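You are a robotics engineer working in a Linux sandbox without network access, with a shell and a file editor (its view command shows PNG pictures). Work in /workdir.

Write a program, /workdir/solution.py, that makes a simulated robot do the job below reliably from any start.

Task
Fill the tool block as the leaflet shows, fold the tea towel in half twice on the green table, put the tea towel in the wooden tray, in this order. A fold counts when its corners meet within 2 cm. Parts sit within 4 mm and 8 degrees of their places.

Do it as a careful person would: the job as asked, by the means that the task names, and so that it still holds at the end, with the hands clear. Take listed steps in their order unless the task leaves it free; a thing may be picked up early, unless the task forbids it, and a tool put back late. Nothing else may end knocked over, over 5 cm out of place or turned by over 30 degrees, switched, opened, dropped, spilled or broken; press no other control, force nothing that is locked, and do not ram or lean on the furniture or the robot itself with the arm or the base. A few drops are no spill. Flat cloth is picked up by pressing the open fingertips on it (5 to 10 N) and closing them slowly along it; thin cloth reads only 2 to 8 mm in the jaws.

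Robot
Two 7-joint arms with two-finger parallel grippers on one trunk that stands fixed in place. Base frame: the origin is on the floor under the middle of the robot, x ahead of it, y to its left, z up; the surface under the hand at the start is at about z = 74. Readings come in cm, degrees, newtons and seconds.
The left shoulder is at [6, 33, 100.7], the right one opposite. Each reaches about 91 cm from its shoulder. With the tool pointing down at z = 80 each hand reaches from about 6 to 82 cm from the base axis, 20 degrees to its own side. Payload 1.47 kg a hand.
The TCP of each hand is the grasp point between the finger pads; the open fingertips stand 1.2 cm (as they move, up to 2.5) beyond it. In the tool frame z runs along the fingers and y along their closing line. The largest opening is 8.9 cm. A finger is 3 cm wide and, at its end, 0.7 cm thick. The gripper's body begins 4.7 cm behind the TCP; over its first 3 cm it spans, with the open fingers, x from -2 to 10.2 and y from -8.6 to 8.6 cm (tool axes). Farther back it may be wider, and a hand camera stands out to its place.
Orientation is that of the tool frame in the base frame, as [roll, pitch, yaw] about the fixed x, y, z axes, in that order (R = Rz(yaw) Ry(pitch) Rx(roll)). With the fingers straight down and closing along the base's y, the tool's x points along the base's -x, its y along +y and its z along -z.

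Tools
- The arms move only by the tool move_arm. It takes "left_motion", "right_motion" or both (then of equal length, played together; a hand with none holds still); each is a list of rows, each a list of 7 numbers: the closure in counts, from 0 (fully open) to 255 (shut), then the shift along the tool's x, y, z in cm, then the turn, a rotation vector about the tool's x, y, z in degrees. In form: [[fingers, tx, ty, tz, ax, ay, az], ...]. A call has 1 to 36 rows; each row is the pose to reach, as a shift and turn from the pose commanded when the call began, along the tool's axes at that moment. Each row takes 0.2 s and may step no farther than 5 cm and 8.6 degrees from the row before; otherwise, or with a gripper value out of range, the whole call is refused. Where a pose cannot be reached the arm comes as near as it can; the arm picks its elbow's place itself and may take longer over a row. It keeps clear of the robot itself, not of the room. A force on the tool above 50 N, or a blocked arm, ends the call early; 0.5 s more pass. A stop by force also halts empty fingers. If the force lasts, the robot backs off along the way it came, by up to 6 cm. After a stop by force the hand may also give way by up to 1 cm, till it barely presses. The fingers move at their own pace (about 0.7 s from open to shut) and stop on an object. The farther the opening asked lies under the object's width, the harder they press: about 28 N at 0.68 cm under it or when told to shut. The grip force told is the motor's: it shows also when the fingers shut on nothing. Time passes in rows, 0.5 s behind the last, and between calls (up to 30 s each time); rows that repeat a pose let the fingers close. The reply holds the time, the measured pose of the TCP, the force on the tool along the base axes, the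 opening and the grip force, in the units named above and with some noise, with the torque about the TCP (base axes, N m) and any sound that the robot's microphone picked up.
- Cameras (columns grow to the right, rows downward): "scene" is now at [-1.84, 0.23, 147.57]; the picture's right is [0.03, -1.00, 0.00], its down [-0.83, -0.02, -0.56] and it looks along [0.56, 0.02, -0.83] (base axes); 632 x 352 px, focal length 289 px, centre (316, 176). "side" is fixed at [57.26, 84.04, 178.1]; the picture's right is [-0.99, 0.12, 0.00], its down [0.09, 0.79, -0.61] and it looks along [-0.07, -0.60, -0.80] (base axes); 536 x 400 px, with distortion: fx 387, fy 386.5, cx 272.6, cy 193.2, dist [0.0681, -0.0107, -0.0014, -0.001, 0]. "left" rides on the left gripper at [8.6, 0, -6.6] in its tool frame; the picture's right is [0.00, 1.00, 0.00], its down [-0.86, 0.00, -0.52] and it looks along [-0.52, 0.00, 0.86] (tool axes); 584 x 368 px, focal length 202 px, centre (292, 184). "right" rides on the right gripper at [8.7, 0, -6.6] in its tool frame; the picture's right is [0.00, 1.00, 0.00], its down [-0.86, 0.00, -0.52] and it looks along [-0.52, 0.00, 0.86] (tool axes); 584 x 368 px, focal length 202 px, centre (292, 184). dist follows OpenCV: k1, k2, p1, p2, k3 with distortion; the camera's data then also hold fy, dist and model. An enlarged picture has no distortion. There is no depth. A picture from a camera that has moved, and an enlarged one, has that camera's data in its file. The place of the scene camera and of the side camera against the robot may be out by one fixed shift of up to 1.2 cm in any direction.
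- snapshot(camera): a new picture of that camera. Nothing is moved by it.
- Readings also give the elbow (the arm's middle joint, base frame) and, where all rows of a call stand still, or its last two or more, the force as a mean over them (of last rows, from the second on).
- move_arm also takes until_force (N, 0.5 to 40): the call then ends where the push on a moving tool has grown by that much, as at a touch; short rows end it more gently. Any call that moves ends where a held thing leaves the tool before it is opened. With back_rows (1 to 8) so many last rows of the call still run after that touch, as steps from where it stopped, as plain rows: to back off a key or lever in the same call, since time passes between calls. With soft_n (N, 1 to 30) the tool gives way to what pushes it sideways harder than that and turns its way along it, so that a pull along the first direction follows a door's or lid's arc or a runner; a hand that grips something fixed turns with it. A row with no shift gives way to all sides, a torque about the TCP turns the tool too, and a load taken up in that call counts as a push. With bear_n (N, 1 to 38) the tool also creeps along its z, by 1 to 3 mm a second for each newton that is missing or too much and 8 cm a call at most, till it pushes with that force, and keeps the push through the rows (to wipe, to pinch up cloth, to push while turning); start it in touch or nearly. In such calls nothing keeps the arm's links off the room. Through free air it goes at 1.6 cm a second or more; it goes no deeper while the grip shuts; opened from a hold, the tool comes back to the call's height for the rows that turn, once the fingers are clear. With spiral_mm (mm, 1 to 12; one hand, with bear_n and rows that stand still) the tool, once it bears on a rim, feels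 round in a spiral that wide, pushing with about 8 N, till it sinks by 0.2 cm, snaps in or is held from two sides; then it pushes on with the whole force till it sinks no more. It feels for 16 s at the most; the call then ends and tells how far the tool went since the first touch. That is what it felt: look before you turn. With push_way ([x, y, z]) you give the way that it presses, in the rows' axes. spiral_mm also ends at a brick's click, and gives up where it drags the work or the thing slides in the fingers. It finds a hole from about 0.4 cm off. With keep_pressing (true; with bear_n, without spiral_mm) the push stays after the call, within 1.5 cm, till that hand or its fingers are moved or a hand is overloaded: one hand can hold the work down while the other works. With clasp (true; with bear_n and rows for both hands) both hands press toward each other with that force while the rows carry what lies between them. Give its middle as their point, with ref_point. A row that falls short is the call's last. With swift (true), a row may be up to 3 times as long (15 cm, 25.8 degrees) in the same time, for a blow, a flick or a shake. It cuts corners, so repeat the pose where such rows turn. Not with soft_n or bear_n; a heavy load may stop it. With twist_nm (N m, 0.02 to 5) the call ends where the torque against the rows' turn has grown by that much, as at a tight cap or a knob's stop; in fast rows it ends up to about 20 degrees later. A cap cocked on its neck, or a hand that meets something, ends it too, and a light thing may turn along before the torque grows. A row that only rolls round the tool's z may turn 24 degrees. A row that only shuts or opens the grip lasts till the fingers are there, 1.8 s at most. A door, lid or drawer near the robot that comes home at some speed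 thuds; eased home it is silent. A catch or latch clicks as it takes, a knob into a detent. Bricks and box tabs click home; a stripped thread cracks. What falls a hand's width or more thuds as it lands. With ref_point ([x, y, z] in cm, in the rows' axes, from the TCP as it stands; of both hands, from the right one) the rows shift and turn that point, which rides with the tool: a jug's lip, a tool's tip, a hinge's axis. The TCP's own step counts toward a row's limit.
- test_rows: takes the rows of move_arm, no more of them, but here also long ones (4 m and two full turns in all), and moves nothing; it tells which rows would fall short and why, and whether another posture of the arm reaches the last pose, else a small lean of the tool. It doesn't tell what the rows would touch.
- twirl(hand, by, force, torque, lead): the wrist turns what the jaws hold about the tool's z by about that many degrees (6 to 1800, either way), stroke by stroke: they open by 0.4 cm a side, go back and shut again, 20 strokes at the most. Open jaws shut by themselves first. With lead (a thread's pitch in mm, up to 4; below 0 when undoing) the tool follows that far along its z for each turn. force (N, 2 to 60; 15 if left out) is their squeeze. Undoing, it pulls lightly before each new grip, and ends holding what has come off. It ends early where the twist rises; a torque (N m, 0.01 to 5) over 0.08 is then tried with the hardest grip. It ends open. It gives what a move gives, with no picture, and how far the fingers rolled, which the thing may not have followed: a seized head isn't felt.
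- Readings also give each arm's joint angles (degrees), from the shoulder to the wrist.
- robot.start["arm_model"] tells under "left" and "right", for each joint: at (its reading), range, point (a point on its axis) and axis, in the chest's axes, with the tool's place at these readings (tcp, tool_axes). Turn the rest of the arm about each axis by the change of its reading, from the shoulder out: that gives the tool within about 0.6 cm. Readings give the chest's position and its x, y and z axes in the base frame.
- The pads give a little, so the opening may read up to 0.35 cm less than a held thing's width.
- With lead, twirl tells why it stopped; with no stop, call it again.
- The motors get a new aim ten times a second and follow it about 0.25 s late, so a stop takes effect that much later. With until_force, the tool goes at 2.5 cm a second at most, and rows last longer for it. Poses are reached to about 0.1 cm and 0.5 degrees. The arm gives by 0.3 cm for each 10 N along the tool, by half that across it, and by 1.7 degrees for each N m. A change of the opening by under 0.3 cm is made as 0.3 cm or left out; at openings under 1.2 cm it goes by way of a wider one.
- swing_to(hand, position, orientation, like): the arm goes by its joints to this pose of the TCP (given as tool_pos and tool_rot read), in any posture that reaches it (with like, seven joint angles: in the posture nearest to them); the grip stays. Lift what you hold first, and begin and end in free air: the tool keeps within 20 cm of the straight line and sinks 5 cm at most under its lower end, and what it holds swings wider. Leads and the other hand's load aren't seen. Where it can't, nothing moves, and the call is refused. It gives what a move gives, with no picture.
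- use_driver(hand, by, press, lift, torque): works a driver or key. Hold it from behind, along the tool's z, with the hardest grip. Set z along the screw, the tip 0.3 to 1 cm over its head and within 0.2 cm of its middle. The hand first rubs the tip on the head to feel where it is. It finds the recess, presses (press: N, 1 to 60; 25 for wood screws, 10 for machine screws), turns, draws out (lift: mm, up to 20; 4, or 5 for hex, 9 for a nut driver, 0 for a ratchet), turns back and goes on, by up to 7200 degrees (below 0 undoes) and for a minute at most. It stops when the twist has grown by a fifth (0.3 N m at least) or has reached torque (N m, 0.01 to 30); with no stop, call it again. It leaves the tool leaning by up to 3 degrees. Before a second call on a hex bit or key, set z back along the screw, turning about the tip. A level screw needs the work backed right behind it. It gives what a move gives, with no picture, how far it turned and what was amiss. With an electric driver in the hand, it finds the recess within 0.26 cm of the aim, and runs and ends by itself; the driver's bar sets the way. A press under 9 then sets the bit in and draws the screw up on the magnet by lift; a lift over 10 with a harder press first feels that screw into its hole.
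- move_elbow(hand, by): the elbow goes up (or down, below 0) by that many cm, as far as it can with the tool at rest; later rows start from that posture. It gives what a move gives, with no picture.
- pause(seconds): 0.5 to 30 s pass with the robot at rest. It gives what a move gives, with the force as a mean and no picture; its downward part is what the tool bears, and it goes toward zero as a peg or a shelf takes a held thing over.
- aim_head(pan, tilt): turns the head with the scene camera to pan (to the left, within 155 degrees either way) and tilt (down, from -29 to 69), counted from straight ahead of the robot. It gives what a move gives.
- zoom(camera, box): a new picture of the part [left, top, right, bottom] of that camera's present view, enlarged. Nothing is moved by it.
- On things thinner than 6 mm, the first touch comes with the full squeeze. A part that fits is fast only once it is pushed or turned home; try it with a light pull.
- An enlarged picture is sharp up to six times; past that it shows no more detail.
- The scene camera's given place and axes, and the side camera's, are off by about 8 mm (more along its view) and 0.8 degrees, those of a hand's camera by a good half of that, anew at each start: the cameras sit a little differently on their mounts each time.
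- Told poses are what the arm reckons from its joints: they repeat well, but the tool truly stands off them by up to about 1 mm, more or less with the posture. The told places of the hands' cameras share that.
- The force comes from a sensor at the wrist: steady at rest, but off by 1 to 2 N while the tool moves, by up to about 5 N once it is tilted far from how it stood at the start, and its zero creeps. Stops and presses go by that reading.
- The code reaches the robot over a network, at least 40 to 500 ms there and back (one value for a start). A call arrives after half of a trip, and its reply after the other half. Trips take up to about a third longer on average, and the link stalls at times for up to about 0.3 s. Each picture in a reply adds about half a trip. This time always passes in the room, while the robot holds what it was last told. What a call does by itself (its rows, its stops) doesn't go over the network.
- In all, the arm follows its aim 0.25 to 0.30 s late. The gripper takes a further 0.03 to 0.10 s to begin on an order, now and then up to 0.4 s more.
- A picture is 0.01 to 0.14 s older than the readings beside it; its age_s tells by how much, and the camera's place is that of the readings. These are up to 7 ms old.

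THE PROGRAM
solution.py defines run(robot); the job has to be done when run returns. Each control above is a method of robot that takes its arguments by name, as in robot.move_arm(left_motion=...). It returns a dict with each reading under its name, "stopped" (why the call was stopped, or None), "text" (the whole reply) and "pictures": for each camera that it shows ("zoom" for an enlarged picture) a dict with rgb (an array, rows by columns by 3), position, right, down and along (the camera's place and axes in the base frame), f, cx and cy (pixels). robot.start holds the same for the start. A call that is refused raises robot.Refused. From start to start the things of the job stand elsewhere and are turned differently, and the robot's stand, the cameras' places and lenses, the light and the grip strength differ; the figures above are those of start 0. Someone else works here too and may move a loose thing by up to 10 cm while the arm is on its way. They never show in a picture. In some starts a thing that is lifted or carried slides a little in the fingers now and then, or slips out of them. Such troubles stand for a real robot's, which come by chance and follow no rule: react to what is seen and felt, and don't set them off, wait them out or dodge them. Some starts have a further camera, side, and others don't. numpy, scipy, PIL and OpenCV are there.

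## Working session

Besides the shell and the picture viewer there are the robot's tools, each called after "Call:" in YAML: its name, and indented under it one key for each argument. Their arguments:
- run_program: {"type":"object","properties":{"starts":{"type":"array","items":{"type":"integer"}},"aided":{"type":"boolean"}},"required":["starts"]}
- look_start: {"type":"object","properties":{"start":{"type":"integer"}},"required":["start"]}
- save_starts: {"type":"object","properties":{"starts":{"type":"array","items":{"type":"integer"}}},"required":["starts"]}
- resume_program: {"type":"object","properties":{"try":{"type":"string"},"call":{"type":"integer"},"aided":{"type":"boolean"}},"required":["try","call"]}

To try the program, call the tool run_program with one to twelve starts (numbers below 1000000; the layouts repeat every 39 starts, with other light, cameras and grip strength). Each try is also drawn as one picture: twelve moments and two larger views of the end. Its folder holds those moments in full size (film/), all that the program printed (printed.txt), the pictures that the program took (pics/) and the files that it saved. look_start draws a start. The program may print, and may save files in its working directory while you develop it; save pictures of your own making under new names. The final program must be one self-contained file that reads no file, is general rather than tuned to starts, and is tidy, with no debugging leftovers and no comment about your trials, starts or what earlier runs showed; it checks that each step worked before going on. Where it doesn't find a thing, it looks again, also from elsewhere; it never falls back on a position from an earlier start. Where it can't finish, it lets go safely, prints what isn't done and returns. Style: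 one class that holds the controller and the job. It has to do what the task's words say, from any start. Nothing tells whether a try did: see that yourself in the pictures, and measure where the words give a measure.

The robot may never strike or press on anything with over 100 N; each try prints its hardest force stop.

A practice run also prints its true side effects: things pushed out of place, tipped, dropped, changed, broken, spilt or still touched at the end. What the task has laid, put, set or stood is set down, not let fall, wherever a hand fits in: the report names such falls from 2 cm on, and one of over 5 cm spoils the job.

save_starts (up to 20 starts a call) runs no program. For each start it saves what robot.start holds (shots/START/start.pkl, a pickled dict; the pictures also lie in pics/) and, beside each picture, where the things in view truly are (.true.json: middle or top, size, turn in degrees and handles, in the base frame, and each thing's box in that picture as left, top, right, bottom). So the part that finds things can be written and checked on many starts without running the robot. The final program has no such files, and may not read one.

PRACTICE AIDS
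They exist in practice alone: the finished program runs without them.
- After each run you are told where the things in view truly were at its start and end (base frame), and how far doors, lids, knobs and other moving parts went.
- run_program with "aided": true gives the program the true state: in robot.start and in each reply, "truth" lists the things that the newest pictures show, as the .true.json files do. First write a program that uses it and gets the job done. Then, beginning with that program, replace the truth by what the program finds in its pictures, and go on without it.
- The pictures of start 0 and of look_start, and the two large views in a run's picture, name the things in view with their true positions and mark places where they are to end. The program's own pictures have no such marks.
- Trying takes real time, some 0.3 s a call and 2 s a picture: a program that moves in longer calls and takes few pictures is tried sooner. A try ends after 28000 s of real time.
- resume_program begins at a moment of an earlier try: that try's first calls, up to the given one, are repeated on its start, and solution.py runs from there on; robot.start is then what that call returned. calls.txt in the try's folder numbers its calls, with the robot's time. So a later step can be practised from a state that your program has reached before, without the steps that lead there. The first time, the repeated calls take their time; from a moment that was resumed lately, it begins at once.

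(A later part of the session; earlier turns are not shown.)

```bash
cd /workdir && cat src/c_find.py src/d_arm.py
```

```text
# ------------------------------------------------------------------------------- finding things

def find_table(pic):
    """The table's near edge (x) and right edge (y); None for one that the picture doesn't show."""
    free = top_view(pic, pic.free, 0.0) > 0.99
    green = ndimage.binary_opening((top_view(pic, colour_map(pic, "green"), 0.0) > 0.5) & free, iterations=2)
    edges = []
    for axis, places in ((1, GRID[:, 0, 0]), (0, GRID[0, :, 1])):
        count, seen = green.sum(axis=axis), free.sum(axis=axis)
        first = int(np.argmax(count * CELL > 12))
        beyond = np.take(free, max(first - 8, 0), axis=1 - axis) & np.take(green, first + 2, axis=1 - axis, mode="clip")
        edges.append(places[first] - CELL / 2 if first > 8 and beyond.sum() * CELL > 8 else None)
    return edges


def leaflet_points():
    depth, width, height = LEAFLET_SIZE
    return np.array([(x * depth / 2, y * width / 2, (1 - abs(x)) * height) for x in (-1, 0, 1) for y in (-1, 1)])


def find_leaflet(pic, near_edge):
    """The pose of the leaflet, which stands like a roof, by the rim of its front."""
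    depth, width, height = LEAFLET_SIZE

    def front(y, up):
        return -depth / 2 * (1 - up / height), y, up

    across, ups = np.linspace(-20, 20, 13), np.linspace(1.5, 11, 6)
    inner = np.array([front(y, 0.5) for y in across] + [front(s * 20.6, z) for s in (-1, 1) for z in ups])
    outer = np.array([(-depth / 2 - 0.7, y, 0) for y in across] + [front(s * 21.6, z) for s in (-1, 1) for z in ups])
    paper = colour_map(pic, "paper")
    middle, best = np.array([near_edge + 54, 22, 0]), 0
    for spans, step, blur in (((22, 34, 30), (1.2, 1.5, 4), 0.8), ((1.6, 2.4, 5), (0.2, 0.3, 0.7), 0.2)):
        soft = cv2.GaussianBlur(paper, (0, 0), blur * pic.f / 50)
        xs, ys, yaws = (m + np.arange(-r, r + 0.01, s) for m, r, s in zip(middle, spans, step))
        spots, best = np.array(list(product(xs, ys, [0.0])))[:, None], -1
        for yaw in yaws:
            a, b = (project(pic, place((0, 0, yaw), own) + spots) for own in (inner, outer))
            seen = (sample(pic.free, a) > 0.99) & (sample(pic.free, b) > 0.99)
            score = ((sample(soft, a) - sample(soft, b)) * seen).mean(axis=1)
            if score.max() > best:
                best, middle = score.max(), np.r_[spots[score.argmax(), 0, :2], yaw]
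    face = project(pic, place(middle, [front(y, z) for y in across for z in (2, 5, 8, 11)]))
    seen = sample(pic.free, face) > 0.99
    if seen.sum() < 15 or sample(colour_map(pic, "green"), face)[seen].mean() > 0.15:
        return None, 0
    return (middle, best) if best > 0.3 else (None, 0)


def search_block(pic, allowed):
    """The rough pose of the block anywhere in the picture, by its rings."""
    wood = top_view(pic, colour_map(pic, "wood") * pic.free, BLOCK_SIZE[2])
    cells = np.argwhere(cv2.blur(wood, (28, 28))[::2, ::2] > 0.22) * 2
    cells = cells[allowed(GRID[tuple(cells.T)])]
    if not len(cells):
        return None
    responses = {}
    for colour in (*TOOLS, "white"):
        radius = np.hypot(*np.mgrid[-12:13, -12:13]) * CELL - (KIND[colour].ring - 0.25)
        ring, round_it = abs(radius) < 0.3, abs(radius - 0.85) < 0.3
        view = top_view(pic, colour_map(pic, colour) * pic.free, BLOCK_SIZE[2])
        response = cv2.filter2D(view, -1, ring / ring.sum() - round_it / round_it.sum())
        responses[colour] = ndimage.maximum_filter(np.clip(response, 0, 0.5), 3)
    best, pose = 0.9, None
    for yaw in range(0, 360, 3):
        score = 0
        for colour, response in responses.items():
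            spots = cells + (turn(Z, yaw) @ HOLES[colour])[:2] / CELL
            score = score + sample(response, spots[:, ::-1])
        if score.max() > best:
            best, pose = score.max(), np.r_[GRID[tuple(cells[score.argmax()])], yaw]
    return pose


def fit_block(pic, pose, reaches=(0.6, 0.3, 0.12, 0.06)):
    """The block's pose and its height error from its rings; None where too few of them fit."""
    angles = np.arange(0, 360, 10)
    own = np.concatenate([arc_outline(HOLES[c], np.eye(3), KIND[c].ring, angles) for c in KIND], axis=1)
    other = 0.5 * (1 - colour_map(pic, "wood")) * (1 - colour_map(pic, "green"))
    maps = [np.maximum(colour_map(pic, colour), other) for colour in KIND]

    def model(x):
        outline = own @ turn(Z, x[2]).T
        outline[0] += (x[0], x[1], TABLE + x[3])
        return outline

    def inside(pixels):
        return np.concatenate([sample(m, p) for m, p in zip(maps, np.split(pixels, len(maps)))])

    x, found = fit_outline(pic, model, np.r_[pose[:3], 0], (0.5, 0.5, 3, 0.15), reaches, inside)
    shown = sample(pic.free, project(pic, model(x)[0])) > 0.99
    rings = found.reshape(len(KIND), -1).sum(axis=1)
    band = [sample(colour_map(pic, c), project(pic, place(x, arc_outline(
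        HOLES[c], np.eye(3), KIND[c].ring - 0.2, angles)[0]))).mean() for c in (*TOOLS, "white")]
    good = (rings >= 12).sum() >= 3 and found.sum() > 0.3 * shown.sum() and sum(b > 0.2 for b in band) >= 2
    return x if good else None


def find_tray(pic, block):
    wood = top_view(pic, colour_map(pic, "wood") * pic.free, TRAY_SIZE[2] / 2) > 0.5
    if block is not None:
        wood &= ~within_footprint(block, BLOCK_SIZE, GRID, 2.0)
    for points in blobs(ndimage.binary_opening(ndimage.binary_closing(wood, iterations=2), iterations=5), 350):
        pose, length, width = bounding_box(points)
        if -1 < length - TRAY_SIZE[0] < 4 and -1 < width - TRAY_SIZE[1] < 4:
            return pose
    return None


def towel_points(pic, allowed, height=0.1):
    """The cells of GRID that the towel covers, known by its pale ground and red stripes."""
    stripes = top_view(pic, colour_map(pic, "stripe") * pic.free, height)
    cloth = (top_view(pic, colour_map(pic, "paper") * pic.free, height) + stripes > 0.5) & allowed(GRID)
    cloth = ndimage.binary_opening(ndimage.binary_fill_holes(ndimage.binary_closing(cloth)), iterations=7)
    for points in blobs(cloth, 150):
        cells = tuple(np.round((points - GRID[0, 0]) / CELL).astype(int).T)
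        if 0.06 < stripes[cells].mean() < 0.7:
            return points
    return None


def find_towel(pic, allowed):
    """The pose of the open towel, and how far what is seen of it falls short of its size."""
    points = towel_points(pic, allowed)
    if points is None:
        return None, 0
    pose, *size = bounding_box(points)
    return pose, 1 + abs(size - TOWEL_SIZE).sum()


def towel_corners(pic, allowed, height):
    """The corners of the towel's outline (near right, far right, far left, near left), if all of it shows."""
    points = towel_points(pic, allowed, height)
    if points is None:
        return None
    pose = bounding_box(points)[0]
    pose[2] = wrap(pose[2], 90)
    own = (points - pose[:2]) @ turn(Z, pose[2])[:2, :2]
    half, corners = abs(own).max(axis=0), []
    for signs in ((-1, -1), (1, -1), (1, 1), (-1, 1)):
        out = own * signs
        corner = half
        for _ in range(3):
            beside = [abs(out[:, 1 - k] - corner[1 - k] + 2.2) < 0.6 for k in range(2)]
            if not all(map(np.any, beside)):
                return None
            corner = np.array([out[beside[k], k].max() for k in range(2)])
        corners.append(np.r_[corner * signs, 0])
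    corners = place(pose, corners)
    return corners if (sample(pic.free, project(pic, outline_of(corners, 0.8))) > 0.99).mean() > 0.93 else None


def outline_of(corners, grow):
    """Points along the sides of a level quadrangle that is grown by so much."""
    grown = corners + grow * sum(unit(corners - np.roll(corners, k, axis=0)) for k in (-1, 1))
    return np.concatenate([np.linspace(a, b, 20, endpoint=False) for a, b in zip(grown, np.roll(grown, -1, axis=0))])


def towel_lies_at(pic, corners, height):
    """Whether what the picture shows of the towel's edges agrees with these corners."""
    cloth = colour_map(pic, "paper") + colour_map(pic, "stripe")
    inner, outer = (project(pic, outline_of(corners + height * Z, grow)) for grow in (-1.6, 1.6))
    shown = (sample(pic.free, inner) > 0.99) & (sample(pic.free, outer) > 0.99)
    green = colour_map(pic, "green")
    wrong = (sample(green, inner) > 0.5) & (sample(cloth, inner) < 0.5) | (sample(cloth, outer) > 0.5) & (sample(green, outer) < 0.5)
    return (wrong & shown).sum() <= 0.15 * shown.sum()


def folds_of(corners):
    """How often a towel with this outline is folded; None if its corners don't meet."""
    sides = np.linalg.norm(corners - np.roll(corners, -1, axis=0), axis=1)
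    misses = abs(np.roll(sides, int(sides[0] < sides[1])) - np.tile(FOLDED_SIZES, 2)).max(axis=1)
    return int(misses.argmin()) if misses.min() < 2.2 else None


def find_tool(pic, colour, allowed):
    """A lying tool as (foot, axis), from its handle and the stem that leaves it."""
    match = colour_map(pic, colour)
    mask = ndimage.binary_closing(top_view(pic, match * pic.free, TOOL.radius) > 0.4, iterations=2)
    for points in blobs(ndimage.binary_opening(mask), 6.0)[:6]:
        pose, length, width = bounding_box(points)
        if not (6.8 < length < 11.5 and 0.9 < width < 3.4 and allowed(pose[:2])):
            continue

        def handle(x):
            axis = turn(Z, x[2]) @ X
            return np.array([x[0], x[1], TABLE + TOOL.radius]) - axis * TOOL.handle / 2, axis

        def model(x):
            return cylinder_outline(pic.origin, *handle(x), TOOL.radius, TOOL.handle, np.linspace(0.5, 8, 16))

        x, found = fit_outline(pic, model, pose, (0.5, 0.5, 5), (0.6, 0.25, 0.1), lambda p: sample(match, p))
        if found[:32].mean() < 0.5 or found[32:].mean() < 0.15:
            continue
        stems = []
        for yaw in (x[2], x[2] + 180):
            foot, axis = handle(np.r_[x[:2], yaw])
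            line = foot + np.linspace(9.3, 11.2, 8)[:, None] * axis
            middle, left, right = (sample(pic.log, project(pic, line + k * np.cross(Z, axis))) for k in (0, -0.55, 0.55))
            contrast = np.minimum(np.linalg.norm(middle - left, axis=1), np.linalg.norm(middle - right, axis=1))
            head = project(pic, foot + np.linspace(12, 13.6, 5)[:, None] * axis)
            shown = sample(pic.free, project(pic, line)) > 0.99
            stems.append(np.median(contrast * shown) * (1.2 - sample(colour_map(pic, "green"), head).mean()))
        if max(stems) > 0.06 and max(stems) > 2 * min(stems):
            return handle(np.r_[x[:2], x[2] + 180 * np.argmax(stems)])
    return None


def cap_outline(eye, foot, axis):
    cap = foot + axis * (VIAL.length - VIAL.cap)
    return cylinder_outline(eye, cap, axis, VIAL.cap_radius, VIAL.cap, (0.3, 0.6, 0.9), span=85)


def find_vials(pic, colours, allowed, ground):
    """The feet of the standing vials of these colours; ground tells which pixels are open table."""
    seen = []
    for colour in VIALS:
        match = colour_map(pic, colour) * pic.free
        view = cv2.blur(top_view(pic, match, VIAL.length), (7, 7))
        spots = GRID[view > 0.45]
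        spots = spots[allowed(spots)]
        if not len(spots):
            continue
        feet = np.c_[spots, np.full(len(spots), TABLE)]
        away = unit((feet - pic.origin) * (1, 1, 0))
        frames = np.stack([away, np.cross(Z, away), np.tile(Z, (len(away), 1))], axis=1)

        def mean(image, own):
            return sample(image, project(pic, feet[:, None] + np.array(own, float) @ frames)).mean(axis=1)

        top = [(0, 0, 6), (1, 0, 6), (-1, 0, 6), (0, 1, 6), (0, -1, 6), (-1.35, 0, 5.4)]
        rim = [(2.0, 0, 6), (1.4, 1.4, 6), (1.4, -1.4, 6), (0, 2, 6), (0, -2, 6)]
        body = [(-1.3, y, z) for y in (-0.4, 0.4) for z in (0.8, 2, 3.2)]
        around = [(0, y, z) for y in (-2.2, 2.2) for z in (0.3, 3, 5.5)] + [(-2.4, y, 0) for y in (-1, 0, 1)]
        score = (mean(match, top) * (1 - 0.7 * mean(match, rim)) * (1 - 0.8 * mean(colour_map(pic, "green"), body))
                 * np.minimum(1, 0.1 + 1.5 * mean(ground, around)) * (1 - 0.7 * mean(match, around)))
        for _ in range(3):
            best = score.argmax()
            if score[best] > 0.35:
                seen.append((score[best], colour, feet[best]))
            score[np.linalg.norm(feet - feet[best], axis=1) < 2.5] = 0
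    found, taken = {}, []
    for _, colour, foot in sorted(seen, key=lambda item: -item[0]):
        if colour in found or any(norm(foot - other) < 2.5 for other in taken):
            continue
        like = np.maximum(colour_map(pic, colour), 0.6 * (1 - colour_map(pic, "green")))
        x, edges = fit_outline(pic, lambda x: cap_outline(pic.origin, np.r_[x, TABLE], Z), foot[:2],
                               (0.5, 0.5), (0.5, 0.2, 0.1), lambda p: sample(like, p))
        if edges[-15:].mean() > 0.55 and edges.mean() > 0.45:
            found[colour] = np.r_[x, TABLE]
            taken.append(found[colour])
    return {colour: foot for colour, foot in found.items() if colour in colours}


def shows_bare_table(pic, colour, foot, axis):
    """Whether the picture plainly shows the table where the part should be."""
    heights = (2, 4, 6) if KIND[colour] is TOOL else (4.9, 5.4, 5.9)
    pixels = project(pic, foot + np.outer(heights, axis))
    return sample(colour_map(pic, "green") * pic.free, pixels).min() > 0.7 and norm(foot - pic.origin) < 55


def part_outline(eye, colour, foot, axis):
    if KIND[colour] is TOOL:
        return cylinder_outline(eye, foot, axis, TOOL.radius, TOOL.handle, np.linspace(0.4, 8, 20))
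    filling = cylinder_outline(eye, foot + 0.2 * axis, axis, 1.3, 3.0, np.linspace(0.3, 2.7, 6))[:, :-15]
    return np.concatenate([filling, cap_outline(eye, foot, axis)], axis=1)


def fit_part(pic, colour, foot, axis, axes, spread):
    """The foot and axis of a part near the given ones, and the share of its outline that fits.

    The part may be shifted along the three axes and turned about the second, by about spread.
    """
    pivot = 6.8 if KIND[colour] is TOOL else 4.2
    match = colour_map(pic, colour)
    if KIND[colour] is VIAL:
        match = np.maximum(match, 0.5 * (1 - colour_map(pic, "green")))

    def pose(x):
        turned = turn(axes[:, 1], x[3]) @ axis
        return foot + axes @ x[:3] + pivot * (axis - turned), turned

    x, found = fit_outline(pic, lambda x: part_outline(pic.origin, colour, *pose(x)), np.zeros(4), spread,
                           (0.5, 0.25, 0.12, 0.06), lambda pixels: sample(match, pixels))
    return (*pose(x), found.mean())


# ------------------------------------------------------------------------------ arms and grasps

def arm_chain(start, hand):
    model, chest = start["arm_model"][hand], np.array(start["chest position"])
    axes = unit(model["axis"])
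    cross = np.array([np.cross(np.eye(3), axis) for axis in axes])
    return Record(rest=np.radians(model["at"]), limits=np.radians(model["range"]), axes=axes, cross=cross,
                  cross2=cross @ cross, points=model["point"] + chest, tcp=model["tcp"] + chest,
                  tool=np.transpose(model["tool_axes"]), side=1 if hand == "left" else -1)


def forward(arm, joints):
    """For each row of joint angles: the TCP, the hand's axes, and each joint's place and axis."""
    change = (joints - arm.rest)[..., None, None]
    turns = np.eye(3) + np.sin(change) * arm.cross + (1 - np.cos(change)) * arm.cross2
    rotation, shift, points, axes = np.tile(np.eye(3), (len(joints), 1, 1)), 0, [], []
    for k in range(7):
        points.append(rotation @ arm.points[k] + shift)
        axes.append(rotation @ arm.axes[k])
        rotation = rotation @ turns[:, k]
        shift = points[-1] - rotation @ arm.points[k]
    return rotation @ arm.tcp + shift, rotation @ arm.tool, np.stack(points, 1), np.stack(axes, 1)


def jacobian(tcp, points, axes):
    """How each joint moves the hand: shift (in units of 30 cm) and turn."""
    return np.concatenate([np.cross(axes, tcp[:, None] - points) / 30, axes], axis=2)


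def inverse(arm, joints, pose, rounds):
    """Each row of joint angles brought to the pose by the least change, and whether it got there."""
    free = np.ones_like(joints)
    for _ in range(rounds):
        tcp, rotation, points, axes = forward(arm, joints)
        spin = Rotation.from_matrix(pose[1] @ rotation.transpose(0, 2, 1)).as_rotvec()
        error = np.hstack([(pose[0] - tcp) / 30, spin])
        slopes = jacobian(tcp, points, axes) * free[..., None]
        step = slopes @ np.linalg.solve(slopes.transpose(0, 2, 1) @ slopes + 1e-4 * np.eye(6), error[..., None])
        wanted = joints + step[..., 0] * 0.4 / np.maximum(abs(step).max(axis=1), 0.4)
        joints = np.clip(wanted, *arm.limits.T)
        free *= joints == wanted
    return joints, np.linalg.norm(error, axis=1) < 0.01


def ease(arm, path):
    """How well a joint path keeps off the joints' limits, stretched poses and a low elbow."""
    tcp, _, points, axes = forward(arm, path)
    room = np.degrees(np.minimum(path - arm.limits[:, 0], arm.limits[:, 1] - path).min())
    weakest = np.linalg.svd(jacobian(tcp, points, axes), compute_uv=False).min()
    return min(room, 25) / 2 + 150 * min(weakest, 0.3) + (points[:, 3, 2] - points[:, 0, 2]).min()


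def follow(arm, joints, poses):
    """The joint paths along the poses, from those rows of joint angles that can follow them."""
    paths = joints[:, None]
    for pose in dense(poses, 3, 6)[1:]:
        joints, good = inverse(arm, paths[:, -1], pose, 5)
        good &= abs(joints - paths[:, -1]).max(axis=1) < 0.9
        good &= joints[:, 3] > np.minimum(STRETCHED, paths[:, -1, 3] - 0.01)
        paths = np.concatenate([paths, joints[:, None]], axis=1)[good]
        if not len(paths):
            break
    return paths


def postures(arm, poses):
    """Joint paths along the poses, elbow up, from many first postures."""
    way = -arm.side * np.radians(heading(poses[0][0] - arm.points[0]))
    seeds = np.array([(way - swivel, -0.3, swivel, 1.8, wrist, 1.3, roll) for swivel, wrist, roll in
                      product(np.radians(np.arange(-90, 91, 30)), (-0.8, 0.8), (-2.2, 0, 2.2))])
    joints, good = inverse(arm, seeds, poses[0], 25)
    good &= joints[:, 3] > STRETCHED
    return follow(arm, joints[good], poses) if good.any() else []


def link_points(arm, joints):
    """Points along the arm from the shoulder to the wrist, for each row of joint angles."""
    _, rotation, points, axes = forward(arm, joints)
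    forearm = points[:, 4] + axes[:, 4] * ((points[:, 3] - points[:, 4]) * axes[:, 4]).sum(axis=1, keepdims=True)
    wrist = [points[:, 6] - back * rotation[:, :, 2] for back in (9.7, 5.0)]
    corners = [points[:, 1], points[:, 2], points[:, 3], forearm, points[:, 4], *wrist]
    return np.concatenate([np.linspace(a, b, n + 1, axis=1)[:, 1:] for a, b, n in
                           zip(corners, corners[1:], (4, 1, 1, 6, 2, 1))], axis=1)


def dense(poses, step, degrees):
    return [poses[0]] + [pose for a, b in zip(poses, poses[1:]) for pose in between(a, b, step, degrees)]


def clearance(clouds, bodies, enough=3.0):
    """The least distance from the bodies of point clouds, an array of (clouds, points, 3)."""
    middles = clouds.mean(axis=1)
    sizes = np.linalg.norm(clouds - middles[:, None], axis=2).max(axis=1)
    centres, extents = np.array([body.centre for body in bodies]), [body.extent for body in bodies]
    gaps = (np.linalg.norm(middles[:, None] - centres, axis=2) - sizes[:, None]).min(axis=0) - extents
    for body in compress(bodies, gaps < enough):
        near = distance_to(body, middles) - sizes < enough
        if near.any():
            enough = min(enough, distance_to(body, clouds[near]).min())
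    return enough


def hand_clearance(poses, width, bodies, load=None):
    """How clear of the bodies the hand stays on its way through the poses, with a load if given."""
    pieces = hand_pieces(round(width, 1))
    groups = [np.vstack([pieces[k] for k in group]) for group in ((0, 1, 2, 6, 7, 8), (3, 4, 5, 9, 10, 11), (12, 13), (14, 15, 16))]
    if load is not None:
        groups.append(part_points(load.colour, load.foot, load.axis))
    positions, axes = map(np.array, zip(*dense(poses, 1.0, 4)))
    least = 3.0
    for points in groups:
        least = clearance(positions[:, None] + points @ axes.transpose(0, 2, 1), bodies, least)
    return least


def part_points(colour, foot, axis):
    kind = KIND[colour]
    rim = arc_outline(foot, frame_along(axis), kind.radius, np.arange(0, 360, 45))[0]
    return np.vstack([rim + s * axis for s in np.linspace(0, kind.length, 12)])


def load_of(colour, pose, foot, axis):
    """A part as the hand at this pose holds it: its foot and axis in the hand's frame."""
    return Record(colour=colour, foot=(foot - pose[0]) @ pose[1] * (1, 0, 1), axis=unit(axis @ pose[1] * (1, 0, 1)))


def upright_lean(load):
    return float(np.degrees(np.arctan2(-load.axis[0], -load.axis[2])))


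def pose_for(load, foot, yaw, lean):
    """The hand's pose that has the load's foot at this place."""
    axes = hand_axes(yaw, lean)
    return foot - axes @ load.foot, axes


def grasp_pose(colour, foot, axis, yaw, lean):
    """The hand's pose that takes a part: a standing one by its upper half, a lying one from the table up."""
    kind, slant = KIND[colour], abs(np.sin(np.radians(lean)))
    if axis[2] > 0.7:
        tip = foot + axis * (3.4 if kind is VIAL else 5.8) + hand_axes(yaw) @ X * (0.0 if kind is VIAL else 0.3)
    else:
        tip = foot + axis * (3.3 if kind is VIAL else 5.8)
        tip[2] = TABLE + kind.radius - 0.62 * kind.radius / TOOL.radius + 1.6 * slant
    axes = hand_axes(yaw, lean)
    return tip - axes[:, 2] * fingertip(2 * kind.radius), axes


def grasp_angles(colour, axis, outward):
    """The (yaw, lean) pairs that can take a part, likeliest first; outward is its heading from the shoulder."""
    if axis[2] < 0.7:
        return [(heading(axis), lean) for lean in (-47, -52, -42, -35, 0, -20)] + [(heading(-axis), 0)]
    leans = (0, 15, 30, 40, 48) if KIND[colour] is VIAL else (43,)
    pairs = product((0, -20, 20, -40, 40, -65, 65, -90, 90, -135, 135, 180), leans)
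    return [(outward + aside, lean) for aside, lean in sorted(pairs, key=lambda p: abs(p[0]) + 1.5 * p[1])]


def tip_pose(tip, axes, opening=0.0):
    """The hand's pose that has the middle between its fingertips at this place."""
    return tip - axes[:, 2] * fingertip(opening), axes


def pinch_pose(edge, opening, step):
    """The hand's pose at an edge of the cloth, with its inner fingertip so much higher than the outer."""
    gap = max(opening, 1.2)
    tilt = np.clip(np.arcsin(step / (gap + 0.7)), 0, 0.14)
    tip = edge.spot - edge.inward * gap / 2 + Z * (gap / 2 + 0.7) * np.sin(tilt)
    return tip_pose(tip, turn(np.cross(edge.inward, Z), np.degrees(tilt)) @ edge.axes, gap)


def cloth_edge(side, point, inward):
    """An edge for the arm of this side to pinch: the inner fingertip's spot, and the hand's axes."""
    return Record(spot=point + PINCH.bite * inward, inward=inward, axes=hand_axes(heading(inward) - 90 * side))


def fold_way(start, end, height, drop, axes):
    """The arch on which pinched cloth is laid over from start to end, both on the table."""
    arch = ((0.05, 3), (0.25, 0.75 * height), (0.5, height), (0.72, 0.8 * height), (0.92, drop + 2), (1, drop))
    return [tip_pose(start + (end - start) * share + up * Z, axes) for share, up in arch]


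def tray_way(edge, depth, tray):
    """The way on which the folded towel is drawn by its far edge round and into the tray."""
    middle, onward = place(tray, (0, 0, 0)), turn(Z, wrap(tray[2], 180)) @ -Y
    spin = wrap(heading(onward) - heading(-edge.inward))
    guides = np.array([edge.spot, edge.spot - 9 * edge.inward, middle - 26 * onward, middle - 12 * onward])
    way = []
    for t in np.linspace(0, 1, 10):
        point = np.array([(1 - t) ** 3, 3 * t * (1 - t) ** 2, 3 * t ** 2 * (1 - t), t ** 3]) @ guides
        way.append(tip_pose(point + Z * min(2.5 + 9 * t, 6), turn(Z, t * spin) @ edge.axes))
    end = middle + onward * (depth / 2 - PINCH.bite)
    return way + [tip_pose(point, way[-1][1]) for point in (end - 8 * onward + 6 * Z, end - 2 * onward + 4.5 * Z, end + 2.5 * Z)]


def free_routes(start, goal, width, bodies, load=None):
    """Ways between two poses, low and short ones first.

    They keep the hand well clear of the bodies, except on its way straight up and straight down.
    """
    def room(*poses):
        return hand_clearance(poses, width, bodies, load)

    leaving, arriving = (min(0.3, room(pose) - 0.15) for pose in (start, goal))
    if norm(start[0] - goal[0]) < 2.5 and room(start, goal) > min(leaving, arriving):
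        yield [goal]
    lowest, inward = min(start[0][2], goal[0][2]), unit((35 - start[0][0], -start[0][1], 0))
    choices = product((0, 2, 4, 6.5, 9, 12, 16, 20, 25), ((0, 0), (7, 0), (15, 0), (0, 6)))
    for rise, (back, away) in sorted(choices, key=lambda c: c[0] + 0.8 * c[1][0] + 3 * c[1][1]):
        first, last = (shifted(pose, max(lowest + rise - pose[0][2], 0) * Z) for pose in (start, goal))
        first = shifted(first, away * inward)
        middle = shifted(between(first, last, 1, 1, 2)[0], -back * X)
        if room(first, middle, last) > 1.2 and room(start, first) > leaving and room(last, goal) > arriving:
            yield [first, middle, last, goal]


def perch(pose):
    """A place in free air near the robot, from which the arm can change its posture."""
    return np.clip(pose[0], (36, -36, TABLE + 30), (50, 42, TABLE + 30)), pose[1]
```

```bash
cd /workdir && sed -n 1,480p src/e_job.py
```

```text
# -------------------------------------------------------------------------------------- the job

class Job:
    """The controller of both arms, what they have seen on the table, and the steps of the job.

    A step that finds that it didn't work raises RuntimeError; the job then looks and tries anew.
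    """

    def __init__(self, robot):
        self.robot, self.reading = robot, robot.start
        self.arms = {hand: arm_chain(robot.start, hand) for hand in HANDS}
        self.opening = {hand: self.width(hand) for hand in HANDS}
        self.lens = {hand: (robot.start["pictures"][hand]["position"] - self.pose(hand)[0]) @ self.pose(hand)[1]
                     for hand in HANDS}
        self.mount = {hand: np.zeros(6) for hand in HANDS}
        self.balance = dict.fromkeys(HANDS)
        self.load = dict.fromkeys(HANDS)
        self.seen = {}
        self.seated = set()
        self.failures = dict.fromkeys(KIND, 0)

    # ---------------------------------------------------------------------- readings and motion

    def pose(self, hand):
        axes = Rotation.from_euler("xyz", self.reading[f"{hand}_tool_rot"], degrees=True).as_matrix()
        return np.array(self.reading[f"{hand}_tool_pos"]), axes

    def joints(self, hand):
        return np.radians([self.reading[f"{hand}_joint angles"]])

    def width(self, hand):
        return self.reading[f"{hand}_width"]

    def send(self, paths, **options):
        """One call of move_arm, with a row for each pose of the hands' paths."""
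        motions = {}
        for hand, path in paths.items():
            position, axes = self.pose(hand)
            openings = np.broadcast_to(self.opening[hand], len(path))
            motions[f"{hand}_motion"] = [
                [round(255 * (1 - min(opening / FULL_OPENING, 1))), *((p - position) @ axes).tolist(),
                 *np.degrees(turn_between(axes, r) @ axes).tolist()] for (p, r), opening in zip(path, openings)]
            self.opening[hand] = float(openings[-1])
        self.reading = self.robot.move_arm(**motions, **options)
        return self.reading["stopped"]

    def move(self, hand, poses, step=4.0, **options):
        """Goes through the poses in straight lines; gives the reason if it was stopped."""
        path = [self.pose(hand)]
        for pose in poses:
            if norm(pose[0] - path[-1][0]) > 0.02 or norm(turn_between(path[-1][1], pose[1])) > 0.002:
                path += between(path[-1], pose, step, 6.5) + [pose]
        for first in range(1, len(path), 22):
            rows = path[first:first + 22]
            if self.send({hand: rows + rows[-1:]}, **options):
                return self.reading["stopped"]
        return None

    def glide(self, ways, step, **options):
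        """Takes the hands through their poses together without a halt; gives the reason if it was stopped."""
        paths = {hand: [self.pose(hand)] for hand in ways}
        for poses in zip(*ways.values()):
            count = max(len(between(paths[hand][-1], pose, step, 6.5)) for hand, pose in zip(ways, poses))
            for hand, pose in zip(ways, poses):
                paths[hand] += between(paths[hand][-1], pose, step, 6.5, count)
        for first in range(1, max(map(len, paths.values())), 35):
            rows = {hand: path[first:first + 35] for hand, path in paths.items()}
            if self.send({hand: path + path[-1:] for hand, path in rows.items()}, **options):
                return self.reading["stopped"]
        return None

    def go(self, hand, poses, step=4.0, **options):
        """A move that has to get there."""
        stopped = self.move(hand, poses, step, **options)
        position, axes = self.pose(hand)
        if stopped or norm(position - poses[-1][0]) > 0.7 or norm(turn_between(axes, poses[-1][1])) > 0.05:
            raise RuntimeError(f"the {hand} hand didn't get through ({stopped or 'it fell short'})")

    def set_opening(self, hand, opening):
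        if abs(opening - self.opening[hand]) > 0.01:
            self.opening[hand] = opening
            self.send({hand: [self.pose(hand)]})

    def obstacles(self, hand, without=()):
        """What this hand has to keep clear of."""
        bodies = [solid((60, 0, TABLE - 20), np.eye(3), (200, 200, 20), -0.3)]
        if "near edge" in self.seen:
            bodies.append(solid((self.where("near edge") + TABLE_SIZE[0] + 20, 0, 120), np.eye(3), (20, 200, 80)))
        if "right edge" in self.seen:
            bodies.append(solid((60, self.where("right edge") - 20, 120), np.eye(3), (200, 20, 80), 1.0))
        for name, size, margin in (("block", BLOCK_SIZE, 0.0), ("tray", TRAY_SIZE, 1.0)):
            if name in self.seen and name not in without:
                pose = self.where(name)
                bodies.append(solid(place(pose, Z * size[2] / 2), turn(Z, pose[2]), size / 2, margin))
        if "leaflet" in self.seen:
            pose, (depth, width, height) = self.where("leaflet"), LEAFLET_SIZE
            for side in (-1, 1):
                axes = turn(Z, pose[2]) @ turn(Y, -side * np.degrees(np.arctan2(depth / 2, height)))
                half = (0.1, width / 2 + 0.7, np.hypot(depth / 2, height) / 2)
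                bodies.append(solid(place(pose, (side * depth / 4, 0, height / 2)), axes, half, 0.7))
        for colour in KIND.keys() - set(without):
            if colour in self.seated:
                bodies += part_solids(colour, self.seat(colour), turn(Z, self.where("block")[2]))
            elif colour in self.seen:
                foot, axis = self.where(colour)
                bodies += part_solids(colour, foot, frame_along(axis), 0.1)
        if "other arm" in without:
            return bodies
        other = OTHER[hand]
        position, axes = self.pose(other)
        bodies.append(solid(position + axes @ (3, 0, -8), axes, (8, 8.6, 10.5), 2.0))
        links = link_points(self.arms[other], self.joints(other))[0]
        return bodies + [solid(point, np.eye(3), (0, 0, 0), LINK_RADIUS + 2) for point in links[2:]]

    def path_is_safe(self, hand, path, bodies):
        """Whether the arm's links stay clear along a joint path, or at least come little nearer."""
        links = link_points(self.arms[hand], path)
        needed = min(LINK_RADIUS, clearance(links[:1], bodies, LINK_RADIUS) - 0.3)
        return clearance(links, bodies, LINK_RADIUS) >= needed

    def good_postures(self, hand, poses, bodies):
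        """Joint angles at the first pose from which the arm can follow the others, best first."""
        arm = self.arms[hand]

        def merit(path):
            return ease(arm, path) - 2 * abs(path[0] - self.joints(hand)).max()

        for path in sorted(postures(arm, poses), key=merit, reverse=True):
            if clearance(link_points(arm, path), bodies, LINK_RADIUS + 1) > LINK_RADIUS + 0.7:
                yield path[0]

    def can_follow(self, hand, poses, without=()):
        bodies = self.obstacles(hand, [*without, "other arm"])
        return next(self.good_postures(hand, poses, bodies), None) is not None

    def route_to(self, hand, goal, then, bodies):
        """A clear route to the goal that lets the arm go on through then, and the ease of it all."""
        start = self.pose(hand)
        for route in islice(free_routes(start, goal, self.width(hand), bodies, self.load[hand]), 6):
            for path in follow(self.arms[hand], self.joints(hand), [start, *route]):
                for onward in follow(self.arms[hand], path[-1:], [goal, *then]):
                    if self.path_is_safe(hand, np.vstack([path, onward]), bodies):
                        return route, ease(self.arms[hand], onward)
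        return None, -np.inf

    def travel(self, hand, goal, then=()):
        """Takes the hand to the goal through free air, in a posture that can go on through then."""
        bodies = self.obstacles(hand)
        route, merit = self.route_to(hand, goal, then, bodies)
        if route and merit < 45 and not self.load[hand]:
            best = max((ease(self.arms[hand], path) for path in postures(self.arms[hand], [goal, *then])), default=0)
            wanting = merit < best - 15
        else:
            wanting = route is None
        if wanting:
            self.change_posture(hand, goal, then, bodies)
            route = self.route_to(hand, goal, then, bodies)[0]
        if route is None:
            raise RuntimeError(f"the {hand} hand has no clear way")
        self.go(hand, route, 3.0 if self.load[hand] else 4.5)

    def change_posture(self, hand, goal, then, bodies):
        """Swings the arm, high above the table, into a posture that suits the goal, if it can."""
        start, rest = self.pose(hand), perch(goal)
        for spot in (perch(start), shifted(start, max(TABLE + 24 - start[0][2], 0) * Z)):
            route = self.route_to(hand, spot, (), bodies)[0]
            if route:
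                self.go(hand, route, 4.5)
                break
        else:
            return
        for route in islice(free_routes(rest, goal, self.width(hand), bodies, self.load[hand]), 4):
            for posture in self.good_postures(hand, [rest, *route, *then], bodies):
                line = np.linspace(self.joints(hand)[0], posture, 25)
                poses = list(zip(*forward(self.arms[hand], line)[:2]))
                if self.path_is_safe(hand, line, bodies) and hand_clearance(poses, self.width(hand), bodies, self.load[hand]) > 2:
                    self.swing(hand, rest, posture)
                    return

    def swing(self, hand, pose, posture):
        angles = Rotation.from_matrix(pose[1]).as_euler("xyz", degrees=True)
        self.reading = self.robot.swing_to(hand=hand, position=pose[0].tolist(), orientation=angles.tolist(),
                                           like=np.degrees(posture).tolist())
        if self.reading["stopped"]:
            raise RuntimeError(f"the {hand} arm was stopped in its swing ({self.reading['stopped']})")

    def park(self, hand):
        side = self.arms[hand].side
        spot = np.array([34.0, 48.0 if side > 0 else -36.0, TABLE + 30])
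        if norm(self.pose(hand)[0] - spot) > 1:
            self.travel(hand, (spot, hand_axes(30 * side)))

    # ----------------------------------------------------------------------------------- looking

    def eye(self, hand):
        position, axes = self.pose(hand)
        return position + axes @ self.lens[hand]

    def calibrate(self, hand):
        """Finds how the hand's camera really sits, from the open fingers in its picture."""
        self.set_opening(hand, FULL_OPENING)
        for box in ([117, 130, 467, 350], [92, 110, 492, 362], [0, 0, 584, 368]):
            raw = self.robot.zoom(camera=hand, box=box)["pictures"]["zoom"]
            pic = develop(raw, self.eye(hand), np.zeros(6), self.balance[hand])
            mount = fit_mount(pic, self.pose(hand), self.width(hand))
            if mount is not None:
                self.mount[hand] = mount
                return True
        return False

    def picture(self, hand, raw=None):
        """A picture of the hand's camera, with the robot and the leaflet marked as not free."""
        raw = raw or self.robot.snapshot(camera=hand)["pictures"][hand]
        pic = develop(raw, self.eye(hand), self.mount[hand], self.balance[hand])
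        self.balance[hand] = pic.balance
        for seen_hand in HANDS:
            position, axes = self.pose(seen_hand)
            pieces = hand_pieces(round(self.width(seen_hand), 1))
            for piece in pieces[:-3] if seen_hand == hand else pieces:
                pic.free *= 1 - silhouette(pic, position + piece @ axes.T, 0.1 if seen_hand == hand else 1.0)
        links = link_points(self.arms[OTHER[hand]], self.joints(OTHER[hand]))[0]
        for ends in zip(links, links[1:]):
            pic.free *= 1 - silhouette(pic, np.array(ends), LINK_RADIUS)
        return pic

    def where(self, name):
        return self.seen[name].place

    def seat(self, colour):
        """Where the part's foot stands when it is home in its hole."""
        return place(self.where("block"), HOLES[colour] - KIND[colour].hole_depth * Z)

    def remember(self, name, found, doubt, moved=False):
        """Keeps a sighting, unless an earlier one, still believed, was much surer."""
        if found is not None and (moved or name not in self.seen or doubt < 1.3 * self.seen[name].doubt):
            self.seen[name] = Record(place=found, doubt=doubt)

    def without_parts(self, pic, hand):
        """The picture with the seated parts and the hand's load marked as not free."""
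        clouds = [part_points(colour, self.seat(colour), Z) for colour in self.seated]
        if self.load[hand]:
            (position, axes), load = self.pose(hand), self.load[hand]
            clouds.append(position + part_points(load.colour, load.foot, load.axis) @ axes.T)
        return covered(pic, clouds, 0.1)

    def note_block(self, pic, hand):
        """Finds the block where it was, else anywhere in the picture; tells whether it did."""
        pose, moved = None, False
        if "block" in self.seen:
            pose = fit_block(self.without_parts(pic, hand), self.where("block"))
        if pose is None:
            pose = search_block(pic, partial(self.before_leaflet, pic))
            pose = None if pose is None else fit_block(pic, pose)
            moved = pose is not None and "block" in self.seen and norm((pose - self.where("block"))[:2]) > 2
        if pose is None:
            return False
        self.remember("block", pose, max(norm(place(pose, Z) - pic.origin), 28), moved)
        return True

    def before_leaflet(self, pic, points):
        """Which points on the table the leaflet doesn't hide in this picture."""
        points = np.asarray(points)[..., :2]
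        if "leaflet" not in self.seen or not points.size:
            return np.ones(points.shape[:-1], bool)
        pose = self.where("leaflet")
        hidden = silhouette(pic, place(pose, leaflet_points()), 0.5).astype(np.float32)
        pixels = project(pic, np.concatenate([points, np.full_like(points[..., :1], TABLE + 2)], axis=-1))
        return (sample(hidden, pixels) < 0.5) | ((points - pose[:2]) @ turn(Z, pose[2])[:2, 0] < -LEAFLET_SIZE[0] / 2)

    def open_table(self, points, margin=0.5, things=("block", "tray", "leaflet", "towel")):
        """Which points lie on the table, clear of these things."""
        points = np.asarray(points)
        good = np.ones(points.shape[:-1], bool)
        for axis, name in enumerate(("near edge", "right edge")):
            if name in self.seen:
                good &= abs(points[..., axis] - self.where(name) - TABLE_SIZE[axis] / 2) < TABLE_SIZE[axis] / 2 - margin + 2
        sizes = {"block": BLOCK_SIZE, "tray": TRAY_SIZE, "leaflet": LEAFLET_SIZE, "towel": TOWEL_SIZE}
        for name in self.seen.keys() & things:
            good &= ~within_footprint(self.where(name)[:3], sizes[name], points, margin)
        return good

    def note_furniture(self, pic, hand):
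        for name, edge in zip(("near edge", "right edge"), find_table(pic)):
            if edge is not None and (name not in self.seen or edge < self.where(name)):
                self.remember(name, edge, 1)
        if "near edge" in self.seen:
            pose, score = find_leaflet(pic, self.where("near edge"))
            self.remember("leaflet", pose, 1.5 / max(score, 0.01) ** 3, score > 0.65)
        self.note_block(pic, hand)
        self.note_tray(pic)
        self.remember("towel", *find_towel(pic, lambda points: self.before_leaflet(pic, points)
                                           & self.open_table(points, 0, ("block", "leaflet"))))

    def note_tray(self, pic):
        tray = find_tray(pic, self.where("block") if "block" in self.seen else None)
        if tray is not None:
            moved = "tray" in self.seen and norm((tray - self.where("tray"))[:2]) > 2
            self.remember("tray", tray, norm(place(tray, Z) - pic.origin), moved)

    def note_parts(self, pic, expected=None, anywhere=False):
        """Takes over what the picture shows of the loose parts; gives the colours that it found."""
        things = ["block", "tray", "leaflet"] + ([] if anywhere else ["towel"])

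        def allowed(points):
            return self.open_table(points, -0.3, things) & self.before_leaflet(pic, points)

        held = {load.colour for load in self.load.values() if load}
        loose = [colour for colour in KIND if colour not in self.seated | held]
        found = {colour: find_tool(pic, colour, allowed) for colour in loose if colour in TOOLS}
        ground = np.ones_like(pic.free) if anywhere else colour_map(pic, "green")
        found.update({colour: (foot, Z) for colour, foot in find_vials(pic, loose, allowed, ground).items()})
        for colour in loose:
            if colour in self.seen and shows_bare_table(pic, colour, *self.where(colour)):
                del self.seen[colour]
            if found.get(colour):
                self.remember(colour, found[colour], max(norm(found[colour][0] - pic.origin), 25))
        return {colour for colour in found if found[colour] and self.where(colour) is found[colour]}

    def missing(self):
        held = {load.colour for load in self.load.values() if load}
        wanted = ["near edge", "right edge", "leaflet", "block", "tray", "towel", *KIND]
        return [name for name in wanted if name not in self.seen.keys() | self.seated | held]

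    def survey(self, least=0):
        """Looks from one place after another, so many at the least, till nothing is missing."""
        for count, (hand, x, y, height, yaw) in enumerate(VIEWPOINTS):
            if count >= least and not self.missing():
                return
            goal = np.array([x, y, TABLE + height]), hand_axes(yaw)
            if self.load[hand]:
                continue
            if abs(self.pose(OTHER[hand])[0][1] - y) < 36:
                self.park(OTHER[hand])
            self.set_opening(hand, 0.0)
            try:
                self.travel(hand, goal)
            except RuntimeError as trouble:
                print(f"Leaving out a viewpoint: {trouble}.")
            pic = self.picture(hand)
            self.note_furniture(pic, hand)
            self.note_parts(pic, anywhere=count >= 6)

    # ------------------------------------------------------------------------- planning for parts

    def ways_to_hole(self, load):
        """Ways to seat the load: the hand's poses above the hole, at home, drawn back and off."""
        lean, row = upright_lean(load), wrap(self.where("block")[2] - 90, 180)
        bodies = self.obstacles("left", [load.colour, "other arm"])
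        opening = 2 * KIND[load.colour].radius + KIND[load.colour].release
        if not -25 < lean < 60:
            return
        for aside in (0, 180) if load.colour in FLAT_HEADS else (0, -10, 10, -20, 20, 180):
            home = pose_for(load, self.seat(load.colour), row + aside, lean)
            way = [shifted(home, (KIND[load.colour].hole_depth + 4.5) * Z), home, shifted(home, -6 * home[1][:, 2])]
            if (hand_clearance(way[:2], 2 * KIND[load.colour].radius, bodies) > 0.05
                    and hand_clearance(way[1:], opening, bodies) > -0.1):
                yield way + [(way[-1][0] - 4 * X + 3 * Z, hand_axes(row + aside, min(lean, 10)))]

    def ways_aside(self, hand, load, origin):
        """Ways to set the load down on a free spot from which the left hand takes it easily."""
        kind, bodies = KIND[load.colour], self.obstacles(hand, [load.colour, "other arm"])
        spots = np.c_[GRID[::8, ::8].reshape(-1, 2), np.full(GRID[::8, ::8].size // 2, TABLE)]
        reach = np.linalg.norm((spots - self.arms["left"].points[0])[:, :2], axis=1)
        spots = spots[self.open_table(spots, 3.5) & (reach > 28) & (reach < 69) & (np.linalg.norm(spots - origin, axis=1) > 4)]
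        room = np.min([distance_to(body, spots + 2 * Z) for body in bodies[1:]], axis=0)
        cost = np.linalg.norm(spots - origin, axis=1) - 4 * np.minimum(room, 7)
        for spot in spots[np.argsort(cost)][room[np.argsort(cost)] > 3.5][:60:3]:
            if kind is VIAL:
                foot, axis, lean = spot, Z, upright_lean(load)
                yaws = heading(spot - self.arms[hand].points[0]) + np.array([0, -30, 30, -70, 70])
            else:
                foot, axis = spot + Z * kind.radius - 6 * Y, Y
                lean = wrap(upright_lean(load) - 90, 180)
                yaws = [90 - heading(hand_axes(0, lean) @ load.axis)]
                if not self.open_table([foot, foot + kind.length * axis], 1.5).all():
                    continue
            if next(self.takings("left", load.colour, foot, axis, self.ways_to_hole), None) is None:
                continue
            for yaw in yaws:
                home = pose_for(load, foot, yaw, lean)
                way = [shifted(home, 3 * Z), home, shifted(home, kind.hover * Z)]
                if hand_clearance(way, 2 * kind.radius + 1.5, bodies[1:]) > 0.6:
                    yield way

    def takings(self, hand, colour, foot, axis, ways):
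        """Grasps of a part, roomiest first, each with the poses that go on through one of ways(load)."""
        kind, bodies, shoulder = KIND[colour], self.obstacles(hand, [colour, "other arm"]), self.arms[hand].points[0]
        grasps, onward = [], {}
        for yaw, lean in grasp_angles(colour, axis, heading(foot - shoulder)):
            pose = grasp_pose(colour, foot, axis, yaw, lean)
            if norm(pose[0] - 24.7 * pose[1][:, 2] - shoulder) < 72:
                grasps.append((yaw, lean, pose))
        for spare, needed in ((1.9, 0.7), (1.3, 0.3), (0.8, 0.0)):
            for yaw, lean, pose in grasps:
                hover, opening = shifted(pose, kind.hover * Z), 2 * kind.radius + spare
                if lean in onward and not onward[lean] or hand_clearance([hover, pose], opening, bodies[1:]) < needed:
                    continue
                load = load_of(colour, pose, foot, axis)
                if lean not in onward:
                    onward[lean] = list(islice(ways(load), 3))
                for way in onward[lean]:
                    yield Record(hand=hand, colour=colour, yaw=yaw, lean=lean, opening=opening, load=load,
                                 poses=[hover, pose, shifted(pose, LIFT * Z)], way=way)

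    def plan(self, colour, aside=False):
        """A way to take the part and seat it, or else to set it aside; None if there is none."""
        foot, axis = self.where(colour)
        hands = sorted(HANDS, key=lambda hand: norm(foot - self.arms[hand].points[0]) - 12 * (hand == "left"))
        for hand in hands if aside else ["left"]:
            bodies = self.obstacles(hand, [colour, "other arm"])
            ways = partial(self.ways_aside, hand, origin=foot) if aside else self.ways_to_hole
            for plan in islice(self.takings(hand, colour, foot, axis, ways), 40):
                if not self.can_follow(hand, plan.poses + plan.way, [colour]):
                    continue
                for route in islice(free_routes(plan.poses[-1], plan.way[0], 2 * KIND[colour].radius, bodies, plan.load), 2):
                    if self.can_follow(hand, plan.poses + route + plan.way, [colour]):
                        plan.poses, plan.aside = plan.poses + route + plan.way, aside
                        return plan
        return None

    # -------------------------------------------------------------------------- filling the block

    def make_room(self, hand, poses):
        """Parks the other hand if it is anywhere near these poses."""
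        other = self.pose(OTHER[hand])[0]
        if min(norm((pose[0] - other)[:2]) for pose in dense([self.pose(hand), *poses], 5, 180)) < 42:
            self.park(OTHER[hand])

    def pick(self, plan):
        hand, colour, kind = plan.hand, plan.colour, KIND[plan.colour]
        planned_axis = self.where(colour)[1]
        self.make_room(hand, plan.poses)
        self.rise(hand)
        self.set_opening(hand, plan.opening)
        self.travel(hand, plan.poses[0], plan.poses[1:])
        if colour not in self.note_parts(self.picture(hand), colour):
            self.seen.pop(colour, None)
            raise RuntimeError(f"the {NAMES[colour]} isn't where it was seen")
        foot, axis = self.where(colour)
        lying = axis[2] < 0.7
        yaw = plan.yaw + (wrap(heading(axis) - heading(planned_axis)) if lying else 0)
        grasp = grasp_pose(colour, foot, axis, yaw, plan.lean)
        hover = shifted(grasp, kind.hover * Z)
        if (norm(grasp[0] - plan.poses[1][0]) > 1.5 or abs(yaw - plan.yaw) > 8
                or hand_clearance([hover, grasp], plan.opening, self.obstacles(hand, [colour])[1:]) < 0):
            return
        self.go(hand, [hover])
        self.go(hand, [shifted(grasp, 0.6 * Z * lying)], 0.5, until_force=4)
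        if lying:
            self.move(hand, [shifted(grasp, -0.9 * Z)], 0.15, until_force=4)
            self.move(hand, [shifted(self.pose(hand), 0.12 * Z)])
        self.set_opening(hand, 2 * kind.radius + 0.4)
        self.set_opening(hand, 0.0)
        del self.seen[colour]
        if abs(self.width(hand) - 2 * kind.radius) > 0.35:
            self.set_opening(hand, plan.opening)
            raise RuntimeError(f"the fingers didn't close on the {NAMES[colour]}")
        self.load[hand] = load_of(colour, self.pose(hand), foot, axis)
        self.load[hand].aside = plan.aside
        self.go(hand, [shifted(self.pose(hand), LIFT * Z)], 1.0)

    def rise(self, hand):
        """Lifts a hand that is down among the things straight up."""
        if self.pose(hand)[0][2] < TABLE + 5:
            self.move(hand, [shifted(self.pose(hand), 4 * Z)], 1.0, until_force=8)

    def measure_load(self, pic, hand):
        """Finds how the part sits in the fingers now."""
        (position, axes), load = self.pose(hand), self.load[hand]
        foot, axis, share = fit_part(pic, load.colour, position + axes @ load.foot, axes @ load.axis,
                                     axes, (0.3, 0.08, 0.3, 3))
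        if share > 0.4:
            load.foot, load.axis = (foot - position) @ axes, axis @ axes

    def choose_way(self, hand, ways):
        return next((way for way in islice(ways, 12) if self.can_follow(hand, way)), None)

    def insert(self, way):
```

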